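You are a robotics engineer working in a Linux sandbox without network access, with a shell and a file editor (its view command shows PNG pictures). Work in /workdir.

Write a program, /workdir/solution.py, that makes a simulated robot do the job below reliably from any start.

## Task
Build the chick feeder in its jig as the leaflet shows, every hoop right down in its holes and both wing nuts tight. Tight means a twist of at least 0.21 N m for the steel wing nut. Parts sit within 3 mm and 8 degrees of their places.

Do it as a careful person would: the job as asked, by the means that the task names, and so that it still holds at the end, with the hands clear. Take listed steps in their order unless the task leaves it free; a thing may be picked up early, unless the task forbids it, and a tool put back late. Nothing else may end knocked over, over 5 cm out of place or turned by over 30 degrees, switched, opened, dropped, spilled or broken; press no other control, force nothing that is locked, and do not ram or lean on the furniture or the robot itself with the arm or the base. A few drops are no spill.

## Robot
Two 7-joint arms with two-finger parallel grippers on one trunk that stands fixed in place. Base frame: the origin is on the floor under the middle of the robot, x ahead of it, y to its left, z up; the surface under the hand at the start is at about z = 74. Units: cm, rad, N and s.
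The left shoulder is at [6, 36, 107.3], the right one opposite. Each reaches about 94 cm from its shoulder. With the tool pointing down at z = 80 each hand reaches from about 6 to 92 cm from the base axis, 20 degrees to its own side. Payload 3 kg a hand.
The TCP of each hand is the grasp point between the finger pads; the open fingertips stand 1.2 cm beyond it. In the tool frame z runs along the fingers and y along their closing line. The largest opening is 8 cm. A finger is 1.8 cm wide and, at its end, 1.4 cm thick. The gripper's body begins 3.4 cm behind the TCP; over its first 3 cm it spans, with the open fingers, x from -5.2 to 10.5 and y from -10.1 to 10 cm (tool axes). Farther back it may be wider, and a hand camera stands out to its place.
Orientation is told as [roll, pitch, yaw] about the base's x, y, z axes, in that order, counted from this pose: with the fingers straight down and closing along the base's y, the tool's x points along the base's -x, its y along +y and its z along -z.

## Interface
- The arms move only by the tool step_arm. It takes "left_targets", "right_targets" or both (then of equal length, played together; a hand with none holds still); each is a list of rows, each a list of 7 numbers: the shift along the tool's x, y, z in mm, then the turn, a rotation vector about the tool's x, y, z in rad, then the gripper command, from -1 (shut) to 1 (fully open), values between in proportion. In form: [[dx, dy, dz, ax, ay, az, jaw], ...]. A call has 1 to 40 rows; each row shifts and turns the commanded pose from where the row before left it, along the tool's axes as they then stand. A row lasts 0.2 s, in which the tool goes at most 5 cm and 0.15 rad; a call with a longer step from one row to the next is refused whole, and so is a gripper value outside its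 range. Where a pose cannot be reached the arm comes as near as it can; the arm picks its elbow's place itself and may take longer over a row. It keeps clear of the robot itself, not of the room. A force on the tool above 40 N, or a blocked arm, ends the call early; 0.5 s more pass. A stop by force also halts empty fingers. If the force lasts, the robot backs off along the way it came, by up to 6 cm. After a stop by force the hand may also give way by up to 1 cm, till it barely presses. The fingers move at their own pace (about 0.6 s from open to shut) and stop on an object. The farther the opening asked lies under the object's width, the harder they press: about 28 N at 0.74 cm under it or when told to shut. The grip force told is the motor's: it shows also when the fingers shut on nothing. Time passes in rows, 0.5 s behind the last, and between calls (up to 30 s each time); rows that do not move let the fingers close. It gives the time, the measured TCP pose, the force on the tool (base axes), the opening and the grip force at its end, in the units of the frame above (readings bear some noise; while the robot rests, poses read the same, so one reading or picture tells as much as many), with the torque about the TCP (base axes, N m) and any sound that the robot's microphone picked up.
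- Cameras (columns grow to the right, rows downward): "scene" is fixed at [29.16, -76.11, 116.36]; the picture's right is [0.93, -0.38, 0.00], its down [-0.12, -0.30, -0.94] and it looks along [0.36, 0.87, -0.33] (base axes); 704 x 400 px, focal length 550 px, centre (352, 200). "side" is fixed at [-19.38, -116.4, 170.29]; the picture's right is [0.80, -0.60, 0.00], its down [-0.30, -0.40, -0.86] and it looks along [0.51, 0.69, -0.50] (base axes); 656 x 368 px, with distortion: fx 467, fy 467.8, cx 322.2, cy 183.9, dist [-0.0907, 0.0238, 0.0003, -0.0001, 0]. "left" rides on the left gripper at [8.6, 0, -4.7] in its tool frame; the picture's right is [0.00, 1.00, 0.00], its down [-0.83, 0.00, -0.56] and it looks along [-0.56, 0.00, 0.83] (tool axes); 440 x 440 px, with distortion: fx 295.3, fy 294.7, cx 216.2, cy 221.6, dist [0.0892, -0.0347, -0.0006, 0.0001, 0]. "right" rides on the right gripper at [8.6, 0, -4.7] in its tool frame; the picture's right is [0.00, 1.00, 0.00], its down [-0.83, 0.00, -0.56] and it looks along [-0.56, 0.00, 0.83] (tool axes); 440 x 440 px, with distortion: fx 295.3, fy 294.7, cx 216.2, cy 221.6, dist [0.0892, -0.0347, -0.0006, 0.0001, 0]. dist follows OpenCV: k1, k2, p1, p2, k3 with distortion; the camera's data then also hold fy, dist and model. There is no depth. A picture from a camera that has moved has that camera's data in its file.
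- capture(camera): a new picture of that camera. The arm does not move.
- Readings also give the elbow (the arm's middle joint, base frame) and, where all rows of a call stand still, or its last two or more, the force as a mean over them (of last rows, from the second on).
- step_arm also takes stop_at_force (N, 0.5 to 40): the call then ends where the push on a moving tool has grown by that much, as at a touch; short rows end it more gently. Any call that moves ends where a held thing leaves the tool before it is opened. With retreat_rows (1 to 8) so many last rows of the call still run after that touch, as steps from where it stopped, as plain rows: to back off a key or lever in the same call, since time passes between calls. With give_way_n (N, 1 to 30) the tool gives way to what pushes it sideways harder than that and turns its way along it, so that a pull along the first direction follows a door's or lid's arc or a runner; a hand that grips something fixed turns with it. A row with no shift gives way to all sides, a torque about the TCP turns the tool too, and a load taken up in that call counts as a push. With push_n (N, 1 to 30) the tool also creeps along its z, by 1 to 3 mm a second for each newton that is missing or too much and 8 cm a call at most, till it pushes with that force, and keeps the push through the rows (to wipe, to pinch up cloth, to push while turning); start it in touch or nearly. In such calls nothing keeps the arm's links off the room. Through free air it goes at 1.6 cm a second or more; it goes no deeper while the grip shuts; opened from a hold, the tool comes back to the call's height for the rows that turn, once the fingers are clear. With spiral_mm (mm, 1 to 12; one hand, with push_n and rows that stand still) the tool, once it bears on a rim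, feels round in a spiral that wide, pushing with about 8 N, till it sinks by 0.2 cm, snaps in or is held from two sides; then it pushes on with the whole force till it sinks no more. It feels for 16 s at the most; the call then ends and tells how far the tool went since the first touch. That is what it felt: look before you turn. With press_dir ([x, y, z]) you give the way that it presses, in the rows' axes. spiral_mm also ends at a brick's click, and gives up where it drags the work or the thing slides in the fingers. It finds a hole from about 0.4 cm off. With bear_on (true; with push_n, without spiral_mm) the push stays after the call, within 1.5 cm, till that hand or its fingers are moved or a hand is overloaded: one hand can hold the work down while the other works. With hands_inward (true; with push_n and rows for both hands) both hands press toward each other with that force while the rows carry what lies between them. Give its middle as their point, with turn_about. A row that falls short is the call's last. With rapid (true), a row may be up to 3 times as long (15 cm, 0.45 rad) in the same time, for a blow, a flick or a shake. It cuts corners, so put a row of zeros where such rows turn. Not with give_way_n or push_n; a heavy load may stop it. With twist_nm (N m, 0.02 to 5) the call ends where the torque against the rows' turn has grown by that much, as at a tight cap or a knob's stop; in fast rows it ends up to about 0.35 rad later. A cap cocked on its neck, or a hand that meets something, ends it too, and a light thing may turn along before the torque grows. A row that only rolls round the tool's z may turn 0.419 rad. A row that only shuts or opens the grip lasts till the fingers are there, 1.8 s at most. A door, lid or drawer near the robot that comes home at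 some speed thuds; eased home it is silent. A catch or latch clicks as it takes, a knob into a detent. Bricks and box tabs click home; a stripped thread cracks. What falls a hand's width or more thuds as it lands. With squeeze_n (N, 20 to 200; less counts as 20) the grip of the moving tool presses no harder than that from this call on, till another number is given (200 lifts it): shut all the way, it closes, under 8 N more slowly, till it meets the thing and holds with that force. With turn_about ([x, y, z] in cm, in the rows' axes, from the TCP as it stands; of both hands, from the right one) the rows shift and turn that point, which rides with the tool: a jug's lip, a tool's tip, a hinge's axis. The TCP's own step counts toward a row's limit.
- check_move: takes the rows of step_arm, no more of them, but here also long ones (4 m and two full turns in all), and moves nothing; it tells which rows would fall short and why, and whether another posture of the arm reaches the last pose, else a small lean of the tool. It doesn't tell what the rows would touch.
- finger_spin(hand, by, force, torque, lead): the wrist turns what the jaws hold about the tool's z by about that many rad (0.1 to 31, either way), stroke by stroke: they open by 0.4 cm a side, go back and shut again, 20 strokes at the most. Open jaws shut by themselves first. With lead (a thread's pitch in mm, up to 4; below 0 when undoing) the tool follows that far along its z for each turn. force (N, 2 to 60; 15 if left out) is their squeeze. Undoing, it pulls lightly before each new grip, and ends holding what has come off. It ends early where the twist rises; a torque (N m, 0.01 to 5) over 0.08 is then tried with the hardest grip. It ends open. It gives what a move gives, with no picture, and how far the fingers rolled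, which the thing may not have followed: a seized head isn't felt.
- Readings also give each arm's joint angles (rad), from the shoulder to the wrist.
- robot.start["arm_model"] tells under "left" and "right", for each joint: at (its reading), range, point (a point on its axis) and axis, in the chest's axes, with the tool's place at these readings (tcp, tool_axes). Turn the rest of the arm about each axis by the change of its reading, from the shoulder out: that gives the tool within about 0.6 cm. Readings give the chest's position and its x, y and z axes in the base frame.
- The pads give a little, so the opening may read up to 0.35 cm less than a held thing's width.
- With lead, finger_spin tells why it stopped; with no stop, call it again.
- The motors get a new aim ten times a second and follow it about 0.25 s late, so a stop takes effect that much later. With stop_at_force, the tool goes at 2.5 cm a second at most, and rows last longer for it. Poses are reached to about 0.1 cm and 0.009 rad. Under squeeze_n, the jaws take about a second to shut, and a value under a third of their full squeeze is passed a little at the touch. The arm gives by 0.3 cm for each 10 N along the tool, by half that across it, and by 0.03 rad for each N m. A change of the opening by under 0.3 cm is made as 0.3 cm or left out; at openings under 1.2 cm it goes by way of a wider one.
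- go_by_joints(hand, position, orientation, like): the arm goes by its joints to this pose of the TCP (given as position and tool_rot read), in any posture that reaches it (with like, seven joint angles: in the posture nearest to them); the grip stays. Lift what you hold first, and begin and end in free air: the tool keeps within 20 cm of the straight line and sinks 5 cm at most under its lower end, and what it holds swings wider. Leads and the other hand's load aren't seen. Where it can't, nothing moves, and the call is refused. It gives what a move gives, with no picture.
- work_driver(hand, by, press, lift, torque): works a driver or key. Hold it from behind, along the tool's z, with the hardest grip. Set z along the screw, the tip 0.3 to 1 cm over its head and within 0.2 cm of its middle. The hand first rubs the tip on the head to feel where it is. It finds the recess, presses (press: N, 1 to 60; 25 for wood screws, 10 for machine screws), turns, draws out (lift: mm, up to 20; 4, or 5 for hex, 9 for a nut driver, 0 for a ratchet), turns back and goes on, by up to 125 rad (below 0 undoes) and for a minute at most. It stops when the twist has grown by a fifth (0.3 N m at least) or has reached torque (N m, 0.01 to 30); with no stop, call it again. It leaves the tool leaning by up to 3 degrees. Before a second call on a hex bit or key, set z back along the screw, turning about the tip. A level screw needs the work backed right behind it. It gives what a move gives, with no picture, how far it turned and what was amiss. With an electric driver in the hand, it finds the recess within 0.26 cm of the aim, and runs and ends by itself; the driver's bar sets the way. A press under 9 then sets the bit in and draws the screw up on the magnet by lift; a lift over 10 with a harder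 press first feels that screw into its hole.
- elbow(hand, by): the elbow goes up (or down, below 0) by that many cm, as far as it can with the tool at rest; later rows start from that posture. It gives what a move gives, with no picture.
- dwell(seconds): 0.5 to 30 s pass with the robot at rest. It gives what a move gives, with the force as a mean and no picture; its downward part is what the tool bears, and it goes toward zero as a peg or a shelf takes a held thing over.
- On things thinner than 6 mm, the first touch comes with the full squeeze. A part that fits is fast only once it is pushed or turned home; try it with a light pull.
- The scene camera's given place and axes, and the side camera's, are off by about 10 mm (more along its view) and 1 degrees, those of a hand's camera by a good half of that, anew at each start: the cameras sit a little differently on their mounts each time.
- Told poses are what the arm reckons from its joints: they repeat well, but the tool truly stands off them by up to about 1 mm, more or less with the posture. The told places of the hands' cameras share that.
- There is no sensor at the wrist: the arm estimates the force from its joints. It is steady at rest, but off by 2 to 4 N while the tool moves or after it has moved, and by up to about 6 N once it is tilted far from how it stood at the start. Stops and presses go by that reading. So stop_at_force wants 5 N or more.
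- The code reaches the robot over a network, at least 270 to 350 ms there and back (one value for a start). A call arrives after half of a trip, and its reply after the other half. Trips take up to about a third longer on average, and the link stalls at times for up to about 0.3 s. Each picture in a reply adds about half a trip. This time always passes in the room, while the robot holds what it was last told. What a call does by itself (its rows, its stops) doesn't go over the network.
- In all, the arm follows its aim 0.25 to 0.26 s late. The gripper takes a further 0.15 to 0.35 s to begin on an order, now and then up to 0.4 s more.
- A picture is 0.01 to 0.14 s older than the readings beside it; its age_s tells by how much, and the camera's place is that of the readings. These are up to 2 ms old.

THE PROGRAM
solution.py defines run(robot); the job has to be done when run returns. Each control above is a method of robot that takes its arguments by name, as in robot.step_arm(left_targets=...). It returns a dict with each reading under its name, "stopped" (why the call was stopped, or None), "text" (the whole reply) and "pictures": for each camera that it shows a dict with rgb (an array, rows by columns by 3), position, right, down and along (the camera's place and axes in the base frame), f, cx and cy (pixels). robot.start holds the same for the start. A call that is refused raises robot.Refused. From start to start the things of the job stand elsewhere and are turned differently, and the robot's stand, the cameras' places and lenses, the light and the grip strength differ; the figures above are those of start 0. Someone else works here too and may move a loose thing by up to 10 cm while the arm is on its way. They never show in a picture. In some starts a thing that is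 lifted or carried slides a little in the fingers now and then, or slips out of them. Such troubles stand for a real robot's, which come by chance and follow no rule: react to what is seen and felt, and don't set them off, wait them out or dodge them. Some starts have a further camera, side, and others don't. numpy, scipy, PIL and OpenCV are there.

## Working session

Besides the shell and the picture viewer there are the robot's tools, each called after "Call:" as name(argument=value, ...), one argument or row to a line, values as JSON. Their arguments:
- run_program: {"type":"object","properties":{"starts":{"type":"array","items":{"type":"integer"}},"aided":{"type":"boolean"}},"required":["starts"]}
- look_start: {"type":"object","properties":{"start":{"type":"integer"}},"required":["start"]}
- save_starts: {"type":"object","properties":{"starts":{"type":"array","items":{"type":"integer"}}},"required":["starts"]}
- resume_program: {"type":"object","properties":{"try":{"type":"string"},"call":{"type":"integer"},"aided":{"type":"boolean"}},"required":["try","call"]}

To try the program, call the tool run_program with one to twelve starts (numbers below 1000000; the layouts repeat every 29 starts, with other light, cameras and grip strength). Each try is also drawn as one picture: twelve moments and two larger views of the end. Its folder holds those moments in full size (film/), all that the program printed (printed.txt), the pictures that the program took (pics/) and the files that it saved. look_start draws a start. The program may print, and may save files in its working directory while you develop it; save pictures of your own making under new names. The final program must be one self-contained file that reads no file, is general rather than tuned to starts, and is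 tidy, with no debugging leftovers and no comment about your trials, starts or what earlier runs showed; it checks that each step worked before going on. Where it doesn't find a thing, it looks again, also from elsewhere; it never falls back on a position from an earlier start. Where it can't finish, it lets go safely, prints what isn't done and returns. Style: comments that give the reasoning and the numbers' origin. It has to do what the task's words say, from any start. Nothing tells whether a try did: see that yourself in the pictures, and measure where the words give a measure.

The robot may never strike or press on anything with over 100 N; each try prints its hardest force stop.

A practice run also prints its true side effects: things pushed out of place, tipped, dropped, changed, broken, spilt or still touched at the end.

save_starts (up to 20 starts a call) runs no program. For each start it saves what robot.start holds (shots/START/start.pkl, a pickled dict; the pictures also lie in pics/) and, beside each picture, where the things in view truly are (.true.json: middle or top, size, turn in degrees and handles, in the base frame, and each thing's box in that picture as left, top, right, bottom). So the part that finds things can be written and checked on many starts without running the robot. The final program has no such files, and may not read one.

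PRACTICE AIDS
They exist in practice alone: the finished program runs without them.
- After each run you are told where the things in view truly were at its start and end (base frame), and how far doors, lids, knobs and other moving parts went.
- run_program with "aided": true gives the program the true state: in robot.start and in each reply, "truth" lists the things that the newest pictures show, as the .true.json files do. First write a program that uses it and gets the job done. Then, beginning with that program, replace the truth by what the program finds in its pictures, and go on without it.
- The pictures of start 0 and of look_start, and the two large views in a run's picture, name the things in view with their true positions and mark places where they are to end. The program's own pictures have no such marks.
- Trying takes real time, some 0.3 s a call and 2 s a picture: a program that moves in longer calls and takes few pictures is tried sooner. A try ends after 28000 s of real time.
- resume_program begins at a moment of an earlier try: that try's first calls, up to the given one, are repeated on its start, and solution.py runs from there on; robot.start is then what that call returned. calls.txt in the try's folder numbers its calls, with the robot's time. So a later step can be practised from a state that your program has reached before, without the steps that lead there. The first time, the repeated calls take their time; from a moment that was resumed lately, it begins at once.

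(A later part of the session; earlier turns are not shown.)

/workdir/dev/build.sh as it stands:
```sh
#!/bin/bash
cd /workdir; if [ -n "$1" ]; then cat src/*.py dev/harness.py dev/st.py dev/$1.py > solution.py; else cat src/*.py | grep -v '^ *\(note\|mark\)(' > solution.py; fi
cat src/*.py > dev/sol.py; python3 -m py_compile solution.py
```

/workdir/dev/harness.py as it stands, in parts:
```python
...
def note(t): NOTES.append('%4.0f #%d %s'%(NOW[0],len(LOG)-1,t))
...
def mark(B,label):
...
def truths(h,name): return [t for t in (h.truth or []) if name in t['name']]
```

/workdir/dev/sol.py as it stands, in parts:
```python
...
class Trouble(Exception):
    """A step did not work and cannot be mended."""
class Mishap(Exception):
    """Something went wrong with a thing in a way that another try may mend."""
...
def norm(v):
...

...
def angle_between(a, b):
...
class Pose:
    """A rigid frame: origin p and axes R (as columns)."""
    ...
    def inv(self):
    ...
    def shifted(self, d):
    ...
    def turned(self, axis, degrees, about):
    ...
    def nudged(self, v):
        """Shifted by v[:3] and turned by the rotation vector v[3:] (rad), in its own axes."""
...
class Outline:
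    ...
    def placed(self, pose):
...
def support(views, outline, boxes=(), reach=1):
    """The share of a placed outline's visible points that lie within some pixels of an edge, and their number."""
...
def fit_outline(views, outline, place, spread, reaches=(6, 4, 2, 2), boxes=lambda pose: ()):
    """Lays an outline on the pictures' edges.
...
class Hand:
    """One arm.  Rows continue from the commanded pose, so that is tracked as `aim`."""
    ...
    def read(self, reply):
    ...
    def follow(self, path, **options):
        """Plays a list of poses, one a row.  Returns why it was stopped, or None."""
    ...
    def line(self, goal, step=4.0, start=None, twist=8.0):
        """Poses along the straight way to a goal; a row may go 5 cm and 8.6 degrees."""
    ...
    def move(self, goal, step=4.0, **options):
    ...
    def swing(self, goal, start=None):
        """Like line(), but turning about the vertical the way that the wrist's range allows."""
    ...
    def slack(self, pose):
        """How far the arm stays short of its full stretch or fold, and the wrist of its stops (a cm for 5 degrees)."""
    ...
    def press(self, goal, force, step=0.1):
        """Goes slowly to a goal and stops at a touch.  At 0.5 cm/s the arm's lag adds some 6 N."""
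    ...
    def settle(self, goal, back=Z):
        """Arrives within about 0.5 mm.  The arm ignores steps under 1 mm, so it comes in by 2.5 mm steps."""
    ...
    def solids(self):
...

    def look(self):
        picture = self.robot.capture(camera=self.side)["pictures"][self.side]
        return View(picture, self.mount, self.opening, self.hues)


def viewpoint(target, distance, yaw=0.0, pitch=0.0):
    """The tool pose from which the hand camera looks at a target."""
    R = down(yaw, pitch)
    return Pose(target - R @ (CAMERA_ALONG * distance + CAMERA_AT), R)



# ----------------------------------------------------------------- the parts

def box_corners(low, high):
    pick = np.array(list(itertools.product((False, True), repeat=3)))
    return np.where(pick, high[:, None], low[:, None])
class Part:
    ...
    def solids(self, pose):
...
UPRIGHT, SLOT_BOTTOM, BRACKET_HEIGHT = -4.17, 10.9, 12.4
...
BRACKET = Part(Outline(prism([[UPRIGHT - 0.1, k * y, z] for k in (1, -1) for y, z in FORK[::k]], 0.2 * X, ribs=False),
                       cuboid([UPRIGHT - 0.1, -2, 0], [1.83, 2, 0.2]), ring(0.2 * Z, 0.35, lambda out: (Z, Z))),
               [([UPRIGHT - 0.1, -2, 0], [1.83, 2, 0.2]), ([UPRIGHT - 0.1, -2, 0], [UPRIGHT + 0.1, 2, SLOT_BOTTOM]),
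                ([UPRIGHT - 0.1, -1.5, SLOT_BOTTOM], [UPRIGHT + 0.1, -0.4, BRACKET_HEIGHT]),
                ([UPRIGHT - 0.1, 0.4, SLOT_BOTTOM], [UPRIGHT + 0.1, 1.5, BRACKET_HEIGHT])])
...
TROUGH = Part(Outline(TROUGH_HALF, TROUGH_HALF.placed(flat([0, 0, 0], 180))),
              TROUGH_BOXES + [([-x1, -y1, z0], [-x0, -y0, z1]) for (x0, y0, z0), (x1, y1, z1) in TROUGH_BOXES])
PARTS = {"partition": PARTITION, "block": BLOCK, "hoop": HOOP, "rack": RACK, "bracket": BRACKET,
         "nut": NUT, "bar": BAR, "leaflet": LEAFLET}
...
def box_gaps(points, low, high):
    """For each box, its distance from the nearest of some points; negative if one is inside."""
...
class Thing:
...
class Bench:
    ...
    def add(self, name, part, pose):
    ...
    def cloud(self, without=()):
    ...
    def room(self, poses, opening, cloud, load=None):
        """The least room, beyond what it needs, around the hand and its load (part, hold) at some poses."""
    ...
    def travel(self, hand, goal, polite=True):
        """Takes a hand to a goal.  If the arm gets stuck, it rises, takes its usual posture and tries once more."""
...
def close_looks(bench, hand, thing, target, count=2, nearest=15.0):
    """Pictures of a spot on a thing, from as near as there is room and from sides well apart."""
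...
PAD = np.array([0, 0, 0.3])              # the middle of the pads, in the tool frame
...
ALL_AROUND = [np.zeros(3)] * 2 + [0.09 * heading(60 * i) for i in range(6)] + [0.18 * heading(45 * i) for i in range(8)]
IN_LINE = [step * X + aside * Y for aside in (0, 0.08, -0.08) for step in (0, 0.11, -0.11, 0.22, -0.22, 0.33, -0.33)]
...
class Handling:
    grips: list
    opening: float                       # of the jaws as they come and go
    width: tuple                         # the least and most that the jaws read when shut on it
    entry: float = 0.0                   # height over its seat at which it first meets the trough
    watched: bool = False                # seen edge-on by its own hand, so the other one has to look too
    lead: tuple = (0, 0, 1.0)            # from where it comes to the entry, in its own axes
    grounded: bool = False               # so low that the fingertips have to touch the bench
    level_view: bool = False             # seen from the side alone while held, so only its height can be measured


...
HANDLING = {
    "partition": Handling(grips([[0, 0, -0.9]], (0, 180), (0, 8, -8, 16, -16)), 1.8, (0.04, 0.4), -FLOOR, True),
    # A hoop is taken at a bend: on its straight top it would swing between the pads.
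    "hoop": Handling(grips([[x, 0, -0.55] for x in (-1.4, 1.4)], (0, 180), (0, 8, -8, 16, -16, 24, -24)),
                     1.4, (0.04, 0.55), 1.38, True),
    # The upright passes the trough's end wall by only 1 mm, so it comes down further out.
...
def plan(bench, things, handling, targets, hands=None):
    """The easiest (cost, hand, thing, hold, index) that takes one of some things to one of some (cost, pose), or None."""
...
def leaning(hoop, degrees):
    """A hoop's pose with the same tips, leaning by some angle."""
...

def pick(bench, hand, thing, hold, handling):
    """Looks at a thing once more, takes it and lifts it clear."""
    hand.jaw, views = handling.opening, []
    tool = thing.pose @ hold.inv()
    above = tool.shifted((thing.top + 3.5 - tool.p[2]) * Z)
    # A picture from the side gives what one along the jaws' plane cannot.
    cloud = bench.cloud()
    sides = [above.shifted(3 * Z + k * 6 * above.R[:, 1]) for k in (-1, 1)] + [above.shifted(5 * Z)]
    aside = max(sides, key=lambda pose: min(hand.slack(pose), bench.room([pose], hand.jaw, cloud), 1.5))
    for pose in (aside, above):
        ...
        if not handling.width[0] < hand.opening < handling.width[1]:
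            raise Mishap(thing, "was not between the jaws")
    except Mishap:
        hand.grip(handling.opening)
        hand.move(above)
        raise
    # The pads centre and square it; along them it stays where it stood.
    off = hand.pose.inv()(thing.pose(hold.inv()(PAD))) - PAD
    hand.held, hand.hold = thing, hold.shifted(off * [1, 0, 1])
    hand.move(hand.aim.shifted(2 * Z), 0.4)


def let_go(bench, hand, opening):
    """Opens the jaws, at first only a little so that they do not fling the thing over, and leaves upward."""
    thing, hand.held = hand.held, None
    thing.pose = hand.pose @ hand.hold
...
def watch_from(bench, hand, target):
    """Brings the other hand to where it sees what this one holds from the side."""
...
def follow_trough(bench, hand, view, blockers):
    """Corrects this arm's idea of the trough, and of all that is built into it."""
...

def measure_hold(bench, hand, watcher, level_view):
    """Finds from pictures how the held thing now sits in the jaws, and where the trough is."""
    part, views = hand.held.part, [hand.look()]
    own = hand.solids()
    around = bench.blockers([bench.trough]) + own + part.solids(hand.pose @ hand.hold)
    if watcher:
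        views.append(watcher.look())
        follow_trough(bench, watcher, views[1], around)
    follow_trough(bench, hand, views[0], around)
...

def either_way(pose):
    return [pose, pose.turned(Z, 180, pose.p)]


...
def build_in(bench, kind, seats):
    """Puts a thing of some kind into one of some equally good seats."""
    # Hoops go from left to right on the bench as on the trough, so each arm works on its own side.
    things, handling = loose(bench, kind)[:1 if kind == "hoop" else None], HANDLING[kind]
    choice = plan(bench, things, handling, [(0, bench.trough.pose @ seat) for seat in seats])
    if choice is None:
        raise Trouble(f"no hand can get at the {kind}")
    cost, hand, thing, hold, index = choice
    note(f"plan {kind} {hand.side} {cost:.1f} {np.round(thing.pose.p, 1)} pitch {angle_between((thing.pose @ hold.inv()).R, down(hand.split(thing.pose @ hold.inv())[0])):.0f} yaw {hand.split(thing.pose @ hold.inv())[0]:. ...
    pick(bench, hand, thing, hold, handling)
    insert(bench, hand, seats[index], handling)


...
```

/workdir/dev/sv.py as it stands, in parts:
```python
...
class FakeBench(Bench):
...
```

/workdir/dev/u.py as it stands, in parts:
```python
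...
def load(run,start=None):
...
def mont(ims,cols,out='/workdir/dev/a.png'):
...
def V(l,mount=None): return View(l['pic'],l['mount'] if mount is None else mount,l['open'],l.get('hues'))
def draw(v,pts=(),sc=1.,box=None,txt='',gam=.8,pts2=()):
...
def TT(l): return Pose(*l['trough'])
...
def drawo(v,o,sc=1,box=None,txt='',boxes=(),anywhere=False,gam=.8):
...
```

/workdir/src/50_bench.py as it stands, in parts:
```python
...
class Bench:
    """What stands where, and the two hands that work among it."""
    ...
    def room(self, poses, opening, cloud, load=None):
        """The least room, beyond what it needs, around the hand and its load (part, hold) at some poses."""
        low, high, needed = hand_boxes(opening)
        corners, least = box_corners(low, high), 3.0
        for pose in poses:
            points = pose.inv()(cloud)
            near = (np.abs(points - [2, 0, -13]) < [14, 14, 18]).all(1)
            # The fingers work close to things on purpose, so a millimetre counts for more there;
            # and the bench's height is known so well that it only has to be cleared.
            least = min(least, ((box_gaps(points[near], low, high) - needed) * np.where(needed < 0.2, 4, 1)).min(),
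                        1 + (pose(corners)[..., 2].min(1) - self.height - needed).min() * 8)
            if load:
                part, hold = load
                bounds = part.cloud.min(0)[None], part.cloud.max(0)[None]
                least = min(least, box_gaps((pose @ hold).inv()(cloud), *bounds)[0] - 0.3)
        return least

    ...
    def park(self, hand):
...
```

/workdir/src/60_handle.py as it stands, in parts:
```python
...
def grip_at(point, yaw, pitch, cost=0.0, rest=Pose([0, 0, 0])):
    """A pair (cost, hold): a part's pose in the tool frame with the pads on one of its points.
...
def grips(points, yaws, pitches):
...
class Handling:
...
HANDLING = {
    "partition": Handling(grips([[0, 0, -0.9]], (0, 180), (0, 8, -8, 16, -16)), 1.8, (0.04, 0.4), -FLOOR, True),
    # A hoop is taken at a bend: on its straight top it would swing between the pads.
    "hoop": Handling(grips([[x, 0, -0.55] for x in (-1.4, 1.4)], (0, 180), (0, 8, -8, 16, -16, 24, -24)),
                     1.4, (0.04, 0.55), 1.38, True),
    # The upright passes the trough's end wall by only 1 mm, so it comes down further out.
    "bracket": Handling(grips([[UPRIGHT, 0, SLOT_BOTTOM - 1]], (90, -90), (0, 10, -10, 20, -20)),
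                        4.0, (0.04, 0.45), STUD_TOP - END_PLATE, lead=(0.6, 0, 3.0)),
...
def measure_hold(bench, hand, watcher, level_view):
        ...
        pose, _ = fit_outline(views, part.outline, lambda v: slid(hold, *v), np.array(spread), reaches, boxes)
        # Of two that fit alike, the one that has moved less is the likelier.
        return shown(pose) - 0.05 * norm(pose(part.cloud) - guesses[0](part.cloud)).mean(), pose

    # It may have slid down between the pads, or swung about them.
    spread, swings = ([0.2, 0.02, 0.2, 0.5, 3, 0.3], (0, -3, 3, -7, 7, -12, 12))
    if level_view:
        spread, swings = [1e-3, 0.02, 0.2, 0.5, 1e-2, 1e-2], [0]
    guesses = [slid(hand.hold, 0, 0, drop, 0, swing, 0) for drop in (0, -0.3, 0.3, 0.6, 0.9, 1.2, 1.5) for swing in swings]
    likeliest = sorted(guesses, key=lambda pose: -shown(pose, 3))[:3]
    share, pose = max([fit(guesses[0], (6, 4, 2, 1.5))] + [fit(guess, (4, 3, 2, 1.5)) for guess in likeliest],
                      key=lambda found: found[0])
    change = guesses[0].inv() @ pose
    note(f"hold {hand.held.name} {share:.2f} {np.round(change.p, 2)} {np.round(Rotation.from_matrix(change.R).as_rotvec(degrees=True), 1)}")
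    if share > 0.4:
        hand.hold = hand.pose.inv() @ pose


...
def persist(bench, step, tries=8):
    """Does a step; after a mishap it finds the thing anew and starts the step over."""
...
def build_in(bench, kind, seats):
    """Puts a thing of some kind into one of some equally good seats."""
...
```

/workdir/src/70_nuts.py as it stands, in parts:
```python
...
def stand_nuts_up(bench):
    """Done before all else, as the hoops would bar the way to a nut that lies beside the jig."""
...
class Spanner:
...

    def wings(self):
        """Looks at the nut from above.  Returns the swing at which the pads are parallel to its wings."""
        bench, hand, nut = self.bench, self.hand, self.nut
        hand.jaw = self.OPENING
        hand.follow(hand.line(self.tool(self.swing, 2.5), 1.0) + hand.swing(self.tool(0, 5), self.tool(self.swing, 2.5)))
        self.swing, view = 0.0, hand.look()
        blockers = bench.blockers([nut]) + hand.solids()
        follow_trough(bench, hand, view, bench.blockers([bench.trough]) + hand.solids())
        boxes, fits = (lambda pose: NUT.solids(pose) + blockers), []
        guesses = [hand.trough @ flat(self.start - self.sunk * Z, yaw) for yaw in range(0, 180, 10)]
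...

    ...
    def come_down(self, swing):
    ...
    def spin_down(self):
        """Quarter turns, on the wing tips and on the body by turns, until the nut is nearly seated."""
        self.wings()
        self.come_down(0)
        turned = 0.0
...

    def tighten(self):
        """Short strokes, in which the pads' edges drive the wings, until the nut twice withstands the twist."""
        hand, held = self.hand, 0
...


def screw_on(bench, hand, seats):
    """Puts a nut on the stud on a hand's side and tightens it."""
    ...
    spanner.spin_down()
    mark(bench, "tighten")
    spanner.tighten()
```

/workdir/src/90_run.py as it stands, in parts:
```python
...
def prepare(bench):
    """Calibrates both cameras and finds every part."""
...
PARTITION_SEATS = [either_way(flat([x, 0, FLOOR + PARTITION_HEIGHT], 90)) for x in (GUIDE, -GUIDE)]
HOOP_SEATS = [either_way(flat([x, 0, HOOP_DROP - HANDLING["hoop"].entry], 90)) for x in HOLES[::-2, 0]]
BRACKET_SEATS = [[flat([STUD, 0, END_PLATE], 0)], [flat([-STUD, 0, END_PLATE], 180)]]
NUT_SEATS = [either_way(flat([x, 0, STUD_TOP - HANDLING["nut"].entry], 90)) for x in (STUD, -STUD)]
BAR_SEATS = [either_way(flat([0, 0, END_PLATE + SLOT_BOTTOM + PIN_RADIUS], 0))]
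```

```bash
cd /workdir && cp -r src src_v2 && python3 - <<'E'
p='src/60_handle.py'
s=open(p).read()
a=s.index('def measure_hold('); b=s.index('def either_way(')
s=s[:a]+'''def look_at_work(bench, hand, watcher):
    """Pictures from a hand over the trough and from the one that watches it, if any, in the first one's reckoning."""
    views = [hand.look()]
    around = bench.blockers([bench.trough]) + hand.solids()
    if hand.held:
        around += hand.held.part.solids(hand.pose @ hand.hold)
    if watcher:
        views.append(watcher.look())
        follow_trough(bench, watcher, views[1], around)
    follow_trough(bench, hand, views[0], around)
    if watcher:
        # Both see the same trough, which takes out the difference between the two arms' reckoning.
        views[1].cam = hand.trough @ watcher.trough.inv() @ views[1].cam
    return views


def measure_hold(bench, hand, views, level_view):
    """Finds from pictures how the held thing now sits in the jaws: it may have slid down, or swung about the pads."""
    part, blockers = hand.held.part, bench.blockers() + hand.solids()
    boxes = lambda pose: part.solids(pose) + blockers
    before = hand.pose @ hand.hold
    spread = np.array([1e-3, 0.02, 0.2, 0.5, 1e-2, 1e-2] if level_view else [0.2, 0.02, 0.2, 0.5, 3, 0.3])

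    def slid(hold, x, y, drop, roll, pitch, yaw):
        R = Rotation.from_rotvec([roll, pitch, yaw], degrees=True).as_matrix()
        return (hand.pose @ Pose(PAD + [x, y, 0] - R @ PAD, R) @ hold).shifted(-drop * Z)

    def shown(pose, reach=1):
        return np.mean([support([view], part.outline.placed(pose), boxes(pose), reach)[0] for view in views])

    def fit(guess, reaches):
        hold = hand.pose.inv() @ guess
        pose, _ = fit_outline(views, part.outline, lambda v: slid(hold, *v), spread, reaches, boxes)
        # Of two that fit alike, the one that has moved less is the likelier.
        return shown(pose) - 0.05 * np.tanh(norm(pose(part.cloud) - before(part.cloud)).mean()), pose

    fits = [fit(before, (6, 4, 2, 1.5))]
    for widest in [0] if level_view else (9, 45):
        guesses = [slid(hand.hold, 0, 0, 0, 0, swing, 0).shifted(drop * Z)
                   for drop in np.arange(-1.8, 0.7, 0.3) for swing in range(-widest, widest + 1, 3)]
        fits += [fit(guess, (4, 3, 2, 1.5)) for guess in sorted(guesses, key=lambda pose: -shown(pose, 3))[:3 + widest // 15]]
        share, pose = max(fits, key=lambda found: found[0])
        if share > 0.8:
            break
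    change = before.inv() @ pose
    note(f"hold {hand.held.name} {share:.2f} {np.round(change.p, 2)} {np.round(Rotation.from_matrix(change.R).as_rotvec(degrees=True), 1)}")
    if share > 0.4:
        hand.hold = hand.pose.inv() @ pose


def feel_in(bench, hand, seat, handling, watcher):
    """Brings the held thing over its seat and lowers it; where it meets the rim, it tries again a little aside."""
    tool = lambda rise, aside=np.zeros(3): hand.trough @ seat.shifted(rise * Z + aside) @ hand.hold.inv()
    measure = lambda: measure_hold(bench, hand, look_at_work(bench, hand, watcher), handling.level_view)
    hover, lead = handling.entry + 0.4, seat.R @ handling.lead
    measure()
    # If it has shifted in the jaws, the hand makes up for that while it is still high.
    if bench.room([tool(0), tool(hover)], handling.opening, bench.cloud()) < -0.35 or hand.slack(tool(0)) < 0:
        return False
    hand.follow(hand.line(tool(hover, lead), 1.0) + hand.line(tool(hover + 0.5, lead * [1, 1, 0]), 1.0, tool(hover, lead)))
    for aside in IN_LINE if handling.level_view else ALL_AROUND:
        for _ in range(3):
            before = tool(hover)
            measure()
            hand.settle(tool(hover, aside))
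            if norm(tool(hover).p - before.p) < 0.4:
                break
        stopped = hand.press(tool(handling.entry - 0.45, aside), 6)
        left = hand.pose.p[2] - tool(0).p[2]
        note(f"probe {aside} {bool(stopped)} {handling.entry - left:.2f} F {hand.force}")
        if left < handling.entry - 0.2:
            stopped = hand.press(tool(-0.25), 8, 0.15)
            left = hand.pose.p[2] - tool(0).p[2]
            note(f"home {bool(stopped)} {left:.2f} F {hand.force}")
            if left < 0.4:
                return True
        hand.move(hand.aim.shifted((tool(hover + 0.3).p[2] - hand.aim.p[2]) * Z), 0.4)
    return False


def leave_in(bench, hand, seat, handling):
    """Lets go of the held thing in its seat."""
    thing = hand.held
    if thing.name == "hoop":
        # In the middle of its holes a hoop falls over by 7.5 degrees; against their wall, 1 mm off, it stands.
        hand.move(hand.aim.shifted(0.4 * Z), 0.3)
        hand.move(hand.trough @ seat.shifted(0.12 * X) @ hand.hold.inv(), 0.25)
    let_go(bench, hand, min(handling.opening, 1.1) if thing.name == "hoop" else handling.opening)
    thing.holder, thing.seat, thing.pose = None, seat, hand.trough @ seat


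def insert(bench, hand, seat, handling):
    """Puts the held thing into its seat on the trough, lets go and leaves upward.  Returns the hand that watched."""
    thing = hand.held
    bench.travel(hand, hand.trough @ seat.shifted((handling.entry + 0.4) * Z + seat.R @ handling.lead) @ hand.hold.inv())
    watcher = watch_from(bench, hand, hand.trough(seat.p) - 1.5 * Z) if handling.watched else None
    if not feel_in(bench, hand, seat, handling, watcher):
        raise Trouble(f"the {thing.name} would not go into its place")
    leave_in(bench, hand, seat, handling)
    return watcher


def inspect(bench, hand, thing, views):
    """Measures how a built-in thing sits.  Returns how far its middle is off its place, and by what angle it is."""
    seat, part, blockers = hand.trough @ thing.seat, thing.part, bench.blockers([thing]) + hand.solids()
    boxes = lambda pose: part.solids(pose) + blockers
    # A hoop may lean in its holes, and a bracket turn about its stud.
    guesses = [leaning(seat, angle) if thing.name == "hoop" else seat.turned(Z, angle, seat.p)
               for angle in (range(-8, 9, 2) if thing.name in ("hoop", "bracket") else [0])]
    guess = max(guesses, key=lambda pose: support(views, part.outline.placed(pose), boxes(pose), 2)[0])
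    pose, share = fit_outline(views, part.outline, lambda v: guess.nudged(np.r_[v[:3], np.radians(v[3:])]),
                              np.array([0.1, 0.1, 0.15, 1.5, 1.5, 1.5]), (6, 4, 2, 1.5), boxes)
    middle = part.boxes.reshape(-1, 3).min(0) / 2 + part.boxes.reshape(-1, 3).max(0) / 2
    note(f"inspect {thing.name} {share:.2f} {np.round(seat.inv()(pose(middle)) - middle, 2)} {np.round(Rotation.from_matrix(seat.R.T @ pose.R).as_rotvec(degrees=True), 1)} {[(t['centre'], t['yaw'], t['tilt']) for t in truths(hand, thing.name) if norm(t['centre'] - pose(middle)) < 1.4]}")
    if share < 0.5:
        thing.seat = None
        raise Mishap(thing, "is not in its place")
    thing.pose = pose
    return norm(pose(middle) - seat(middle)), angle_between(pose.R, seat.R)


def straighten(bench, thing):
    """Takes hold of a built-in thing as it stands and sets it square in its seat."""
    handling = HANDLING[thing.name]
    choice = plan(bench, [thing], handling, [(0, bench.trough.pose @ thing.seat)])
    note(f"straighten {thing.name} {choice and choice[0]}")
    if choice:
        _, hand, _, hold, _ = choice
        seat, thing.seat = thing.seat, None
        take(bench, hand, thing, hold, handling)
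        thing.seat = seat
        follow_trough(bench, hand, hand.look(), bench.blockers([bench.trough]) + hand.solids() + thing.part.solids(thing.pose))
        tool = hand.trough @ seat @ hand.hold.inv()
        hand.follow(hand.line(tool.shifted(0.03 * Z), 0.15, twist=2.0), stop_at_force=15)
        leave_in(bench, hand, seat, handling)


'''+s[b:]
s=s.replace('''def pick(bench, hand, thing, hold, handling):
    """Looks at a thing once more, takes it and lifts it clear."""''','''def take(bench, hand, thing, hold, handling):
    """Looks at a thing once more and shuts the jaws on it."""''')
s=s.replace('''    hand.held, hand.hold = thing, hold.shifted(off * [1, 0, 1])
    hand.move(hand.aim.shifted(2 * Z), 0.4)
''','''    hand.held, hand.hold = thing, hold.shifted(off * [1, 0, 1])


def pick(bench, hand, thing, hold, handling):
    take(bench, hand, thing, hold, handling)
    hand.move(hand.aim.shifted(2 * Z), 0.4)
''')
s=s.replace('''    insert(bench, hand, seats[index], handling)
''','''    watcher = insert(bench, hand, seats[index], handling)
    inspect(bench, hand, thing, look_at_work(bench, hand, watcher))
''')
s=s.replace("lead: tuple = (0, 0, 1.0) ","lead: tuple = (0, 0, 2.0) ")
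open(p,'w').write(s)
E
dev/build.sh e11; cat > dev/oh.py <<'E'
"""offline measure_hold: oh.py run start index [watcher index]"""
from sv import *
import sol,time
def hand_of(l):
    h=Hand.__new__(Hand); h.side=l['side']; h.pose=Pose(l['p'],l['R']); h.opening=l['open']; h.trough=TT(l); h.held=None
    if l['hold']: h.held=Thing(l['hold'][0],PARTS[l['hold'][0]],None); h.hold=Pose(*l['hold'][1:])
    return h
if __name__=='__main__':
    run,s,i=map(int,sys.argv[1:4]); L=load(run,s); h=hand_of(L[i]); B=FakeBench(74.); B.trough=B.add('trough',TROUGH,h.trough)
    vs=[V(L[i])]+[V(L[int(j)]) for j in sys.argv[4:]]; t=time.time(); measure_hold(B,h,vs,False); print(time.time()-t)
    P=h.pose@h.hold; print(P((h.held.part.cloud.min(0)+h.held.part.cloud.max(0))/2),[(t['centre'],t['tilt']) for t in L[i]['truth'] if h.held.name in t['name']])
    mont([drawo(v,h.held.part.outline.placed(P),1.5,boxes=h.solids()) for v in vs],2)
E
python3 dev/oh.py 22 5 56; python3 dev/oh.py 22 5 66;python3 dev/oh.py 22 5 56
```

```text
hold bracket 0.76 [-0.05 -7.03  1.97] [-45.8   0.3   0.2]
0.9864931106567383
[61.462  9.006 87.027] [([56.4, 9.0, 85.5], 26), ([52.6, -46.6, 80.2], 0)]
hold bracket 0.84 [ 0.07  0.08 -0.05] [ 0.9 -0.4  0.1]
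0.26270484924316406
[ 58.972 -22.9    86.775] [([56.1, 8.9, 81.9], 7), ([59.0, -22.9, 86.8], 1)]
hold bracket 0.76 [-0.05 -7.03  1.97] [-45.8   0.3   0.2]
0.9535689353942871
[61.462  9.006 87.027] [([56.4, 9.0, 85.5], 26), ([52.6, -46.6, 80.2], 0)]
```

```bash
cd /workdir && cat > dev/t.py <<'E'
from oh import *
L=load(22,5); h=hand_of(L[56]); P=h.pose@h.hold
pad=h.pose(PAD); print(pad,h.pose.R)
ims=[draw(V(L[55]),sc=1),drawo(V(L[56]),BRACKET.outline.placed(P),1,boxes=h.solids())]
for a,d in ((26,0),(-26,0)):
    Q=P.turned(h.pose.R[:,1],a,pad).shifted(-d*Z); print(a,Q([-1.22,0,6.2]),Q(0*Z))
    ims.append(drawo(V(L[56]),BRACKET.outline.placed(Q),1,boxes=h.solids(),txt=str(a)))
ims+=[draw(V(L[57])),draw(V(L[58]))]
mont(ims,3)
E
python3 dev/t.py
```

```text
[58.931  6.062 90.59 ] [[-1.    -0.004  0.002]
 [-0.004  1.     0.005]
 [-0.002  0.005 -1.   ]]
26 [57.263  9.021 87.318] [54.551 10.258 81.746]
-26 [60.489  9.034 87.276] [63.213 10.293 81.715]
```

View /workdir/dev/a.png

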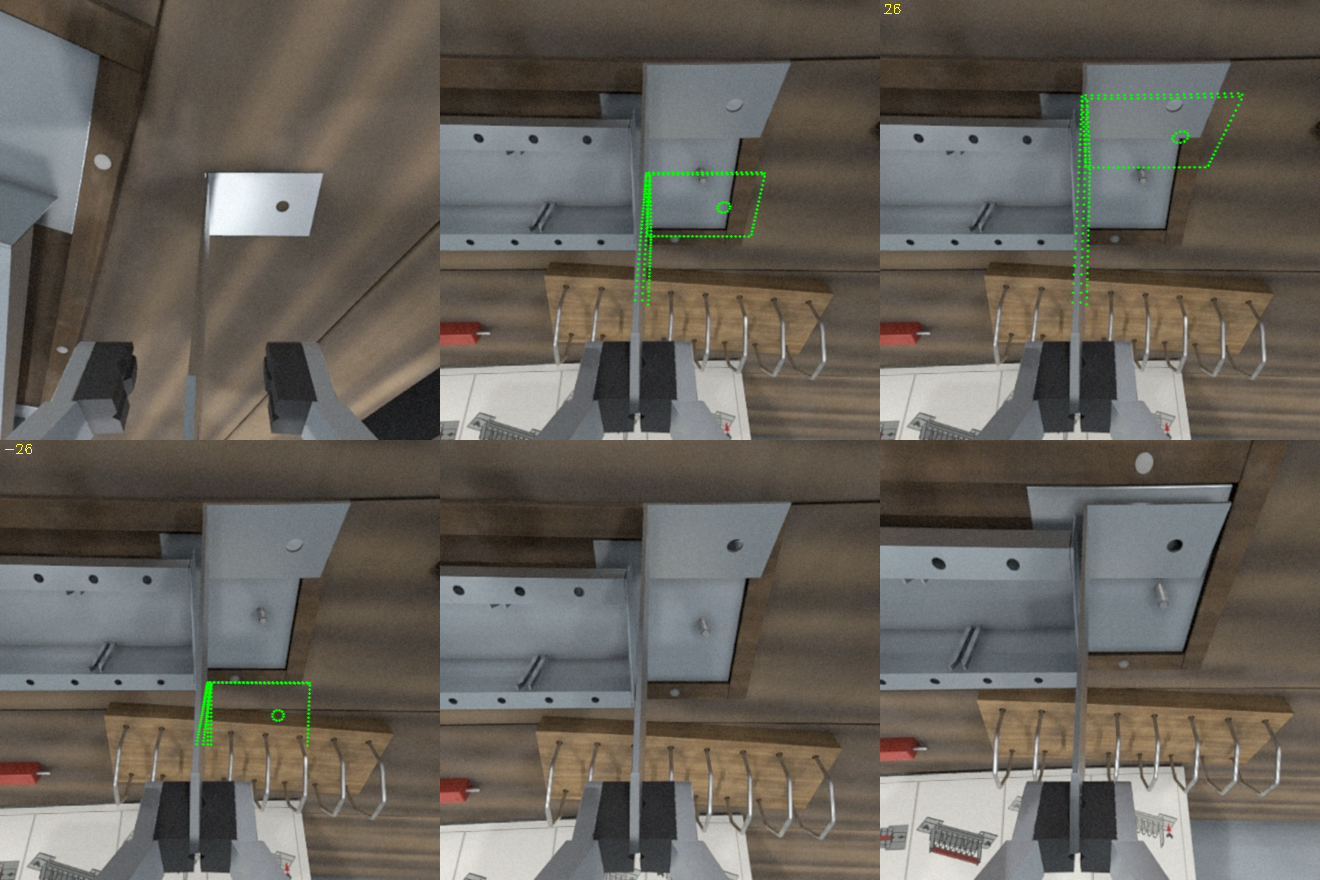

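```bash
cd /workdir && python3 - <<'E'
def sub(p,a,b):
    s=open(p).read(); assert a in s,(p,a); open(p,'w').write(s.replace(a,b,1))
p='src/60_handle.py'
sub(p,'''        return np.mean([support([view], part.outline.placed(pose), boxes(pose), reach)[0] for view in views])
''','''        # A pose gains nothing by hiding most of the thing from view.
        seen = np.array([support([view], part.outline.placed(pose), boxes(pose), reach) for view in views])
        return np.mean(seen[:, 0] * np.minimum(seen[:, 1] / (0.85 * usual + 1), 1))
''')
sub(p,'''    before = hand.pose @ hand.hold
    spread''','''    before = hand.pose @ hand.hold
    usual = np.array([support([view], part.outline.placed(before), boxes(before))[1] for view in views])
    spread''')
sub(p,'''        return (hand.pose @ Pose(PAD + [x, y, 0] - R @ PAD, R) @ hold).shifted(-drop * Z)
''','''        return hand.pose @ Pose(PAD + [x, y, 0] - R @ PAD, R) @ hold.shifted(-drop * hand.pose.R[2])
''')
sub(p,'''        guesses = [slid(hand.hold, 0, 0, 0, 0, swing, 0).shifted(drop * Z)
                   for drop in np.arange(-1.8, 0.7, 0.3) for swing in range(-widest, widest + 1, 3)]''','''        guesses = [slid(hand.hold, 0, 0, drop, 0, swing, 0)
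                   for drop in np.arange(-0.6, 2.5, 0.3) for swing in range(-widest, widest + 1, 3)]''')
sub(p,'else (9, 45):','else (9, 36):')
sub(p,'''grips([[0, 0, -0.9]], (0, 180), (0, 8, -8, 16, -16))''','''grips([[0, 0, -2.0]], (0, 180), (0, 8, -8, 16, -16))''')
sub(p,'''grips([[UPRIGHT, 0, SLOT_BOTTOM - 1]], (90, -90), (0, 10, -10, 20, -20)),''','''grips([[UPRIGHT, 0, SLOT_BOTTOM - 1.4]], (90, -90), [0])
                        + [grip_at(np.array([UPRIGHT, 0, SLOT_BOTTOM - 1]), yaw, pitch, 1.5) for yaw in (90, -90) for pitch in (10, -10, 20, -20)],''')
sub(p,'''    "hoop": Handling(grips([[x, 0, -0.55] for x in (-1.4, 1.4)], (0, 180), (0, 8, -8, 16, -16, 24, -24)),''','''    # Once the brackets stand, the hand has to lean far out to keep clear of them.
    "hoop": Handling(grips([[x, 0, -0.55] for x in (-1.4, 1.4)], (0, 180), (0, 8, -8, 16, -16, 24, -24))
                     + [grip_at(np.array([k * 2.2, 0, -0.8]), yaw, 42, 3) for yaw, k in ((0, 1), (180, -1))],''')
sub('src/50_bench.py','''                least = min(least, box_gaps((pose @ hold).inv()(cloud), *bounds)[0] - 0.3)''','''                # A load may slide down by 2 cm in the jaws, so it wants three times the room.
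                least = min(least, (box_gaps((pose @ hold).inv()(cloud), *bounds)[0] - 0.3) / 3)''')
p='src/70_nuts.py'
sub(p,'''    mark(bench, "tighten")
    spanner.tighten()''','''    mark(bench, "tighten")
    # The strokes jog the trough, and the bracket creeps round its stud; once clamped it would stay so.
    bracket = min((t for t in bench.things if t.name == "bracket"), key=lambda t: norm(t.pose.p - nut.pose.p))
    for _ in range(3):
        if inspect(bench, hand, bracket, [spanner.look()])[1] < 2.5:
            break
        straighten(bench, bracket)
    spanner.tighten()''')
sub(p,'''    def wings(self):
        """Looks at the nut from above.  Returns the swing at which the pads are parallel to its wings."""
        bench, hand, nut = self.bench, self.hand, self.nut
        hand.jaw = self.OPENING
        hand.follow(hand.line(self.tool(self.swing, 2.5), 1.0) + hand.swing(self.tool(0, 5), self.tool(self.swing, 2.5)))
        self.swing, view = 0.0, hand.look()
        blockers = bench.blockers([nut]) + hand.solids()
        follow_trough(bench, hand, view, bench.blockers([bench.trough]) + hand.solids())
''','''    def look(self):
        """A picture from above the nut."""
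        bench, hand, lifted = self.bench, self.hand, self.tool(self.swing, 2.5)
        hand.jaw = self.OPENING
        if norm(hand.aim.p - lifted.p) < 3:
            hand.follow(hand.line(lifted, 1.0) + hand.swing(self.tool(0, 5), lifted))
        else:
            bench.travel(hand, self.tool(0, 5))
        self.swing = 0.0
        return look_at_work(bench, hand, None)[0]

    def wings(self):
        """The swing at which the pads are parallel to the nut's wings."""
        bench, hand, nut, view = self.bench, self.hand, self.nut, self.look()
        blockers = bench.blockers([nut]) + hand.solids()
''')
sub(p,'''        self.wings()
        self.come_down(0)''','''        self.look()
        self.come_down(0)''')
sub(p,'until the nut twice withstands the twist','until the nut has withstood the twist three times')
s=open('src/90_run.py').read()
s+='''

def set_hoops_right(bench):
    """The work on the nuts jogs the trough; a hoop that has come to lean is set upright again."""
    for _ in range(3):
        leaning_ones = []
        for hand in bench.hands:
            views = close_looks(bench, hand, bench.trough, hand.trough([5.6 * hand.sign, 0, 2]), 2, 19)
            for view in views:
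                follow_trough(bench, hand, view, bench.blockers([bench.trough]))
            for hoop in bench.things:
                if hoop.name == "hoop" and hoop.seat is not None and hoop.seat.p[0] * hand.sign > 0:
                    shift, angle = inspect(bench, hand, hoop, views)
                    if shift > 0.25 or angle > 5.5:
                        leaning_ones.append((hoop, hoop.pose))
        if not leaning_ones:
            return
        for hoop, pose in leaning_ones:
            hoop.pose = pose
            straighten(bench, hoop)
'''
open('src/90_run.py','w').write(s)
E
cat > dev/e10.py <<'E'
def main(robot):
    B=Bench(robot); print('missing',prepare(B))
    for t in B.things: note(f'{t.name} {t.pose.p} {t.pose.yaw:.1f}')
    try:
        stand_nuts_up(B)
        for kind,places in (('partition',PARTITION_SEATS),('hoop',HOOP_SEATS),('bracket',BRACKET_SEATS)):
            for seats in places: persist(B,lambda:build_in(B,kind,seats))
        for h,seats in zip(B.hands,NUT_SEATS): persist(B,lambda:screw_on(B,h,seats))
        persist(B,lambda:set_hoops_right(B))
        persist(B,lambda:build_in(B,'bar',BAR_SEATS[0]))
    except Trouble as e: print('TROUBLE',e)
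    for h in B.hands: B.park(h)
    B.left.look(); print([t['tilt'] for t in truths(B.left,'hoop')])
E
dev/build.sh e10; python3 dev/oh.py 22 5 56; python3 dev/oh.py 22 5 66; python3 dev/oh.py 17 7 78; grep -n "def follow_trough" -A12 src/60_handle.py
```

```text
hold bracket 0.78 [-0.07  5.26 -0.71] [25.6  0.3 -0.1]
0.9784212112426758
[56.292  8.985 85.605] [([56.4, 9.0, 85.5], 26), ([52.6, -46.6, 80.2], 0)]
hold bracket 0.84 [ 0.07  0.09 -0.06] [ 0.9 -0.4  0.1]
0.3151521682739258
[ 58.973 -22.901  86.769] [([56.1, 8.9, 81.9], 7), ([59.0, -22.9, 86.8], 1)]
hold bracket 0.90 [ 0.01  0.13 -1.  ] [ 0.3 -0.1 -0.1]
0.2910783290863037
[59.022  8.804 83.726] [([58.1, -41.4, 80.2], 0), ([59.0, 8.8, 83.4], 0)]
215:def follow_trough(bench, hand, view, blockers):
216-    """Corrects this arm's idea of the trough, and of all that is built into it."""
217-    trough = locate_trough([view], hand.trough, blockers)
218-    if trough is not None:
219-        note(f"trough {hand.side} {np.round(trough.p - hand.trough.p, 2)} {trough.yaw - hand.trough.yaw:.2f}")
220-        hand.trough = trough
221-    for thing in bench.things:
222-        if thing.seat is not None:
223-            thing.pose = hand.trough @ thing.seat
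224-
225-
226-def look_at_work(bench, hand, watcher):
227-    """Pictures from a hand over the trough and from the one that watches it, if any, in the first one's reckoning."""
```

```bash
cd /workdir && ls && wc -l src/*.py && cat dev/e10.py && cat src/90_run.py
```

```text
__pycache__
dev
pics
runs
shots
solution.py
src
src_v1
src_v2
start0
  110 src/10_base.py
  116 src/20_view.py
  144 src/25_edges.py
  144 src/30_hand.py
  133 src/35_parts.py
  118 src/40_trough.py
  125 src/50_bench.py
  220 src/55_search.py
  404 src/60_handle.py
  257 src/70_nuts.py
   44 src/90_run.py
 1815 total
def main(robot):
    B=Bench(robot); print('missing',prepare(B))
    for t in B.things: note(f'{t.name} {t.pose.p} {t.pose.yaw:.1f}')
    try:
        stand_nuts_up(B)
        for kind,places in (('partition',PARTITION_SEATS),('hoop',HOOP_SEATS),('bracket',BRACKET_SEATS)):
            for seats in places: persist(B,lambda:build_in(B,kind,seats))
        for h,seats in zip(B.hands,NUT_SEATS): persist(B,lambda:screw_on(B,h,seats))
        persist(B,lambda:set_hoops_right(B))
        persist(B,lambda:build_in(B,'bar',BAR_SEATS[0]))
    except Trouble as e: print('TROUBLE',e)
    for h in B.hands: B.park(h)
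    B.left.look(); print([t['tilt'] for t in truths(B.left,'hoop')])

# ------------------------------------------------------------------- the job

def prepare(bench):
    """Calibrates both cameras and finds every part."""
    trough = None
    for hand in bench.hands:
        hand.move(Pose(at_height(hand.aim.p, max(hand.aim.p[2], BENCH + 26)), hand.aim.R))
    for hand in (bench.right, bench.left):
        other = bench.other(hand)
        other.follow(other.swing(bench.parking(other)))
        calibrate(hand, trough or find_trough(hand))
        trough = hand.trough
    bench.height = (bench.left.trough.p[2] + bench.right.trough.p[2]) / 2 - RIM
    bench.trough = bench.add("trough", TROUGH, trough)
    bench.trough.seat = Pose([0, 0, 0])
    return survey(bench, ["leaflet", "rack", "block", "bar", "bracket", "bracket", "nut", "nut"])


PARTITION_SEATS = [either_way(flat([x, 0, FLOOR + PARTITION_HEIGHT], 90)) for x in (GUIDE, -GUIDE)]
HOOP_SEATS = [either_way(flat([x, 0, HOOP_DROP - HANDLING["hoop"].entry], 90)) for x in HOLES[::-2, 0]]
BRACKET_SEATS = [[flat([STUD, 0, END_PLATE], 0)], [flat([-STUD, 0, END_PLATE], 180)]]
NUT_SEATS = [either_way(flat([x, 0, STUD_TOP - HANDLING["nut"].entry], 90)) for x in (STUD, -STUD)]
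BAR_SEATS = [either_way(flat([0, 0, END_PLATE + SLOT_BOTTOM + PIN_RADIUS], 0))]


def set_hoops_right(bench):
    """The work on the nuts jogs the trough; a hoop that has come to lean is set upright again."""
    for _ in range(3):
        leaning_ones = []
        for hand in bench.hands:
            views = close_looks(bench, hand, bench.trough, hand.trough([5.6 * hand.sign, 0, 2]), 2, 19)
            for view in views:
                follow_trough(bench, hand, view, bench.blockers([bench.trough]))
            for hoop in bench.things:
                if hoop.name == "hoop" and hoop.seat is not None and hoop.seat.p[0] * hand.sign > 0:
                    shift, angle = inspect(bench, hand, hoop, views)
                    if shift > 0.25 or angle > 5.5:
                        leaning_ones.append((hoop, hoop.pose))
        if not leaning_ones:
            return
        for hoop, pose in leaning_ones:
            hoop.pose = pose
            straighten(bench, hoop)
```

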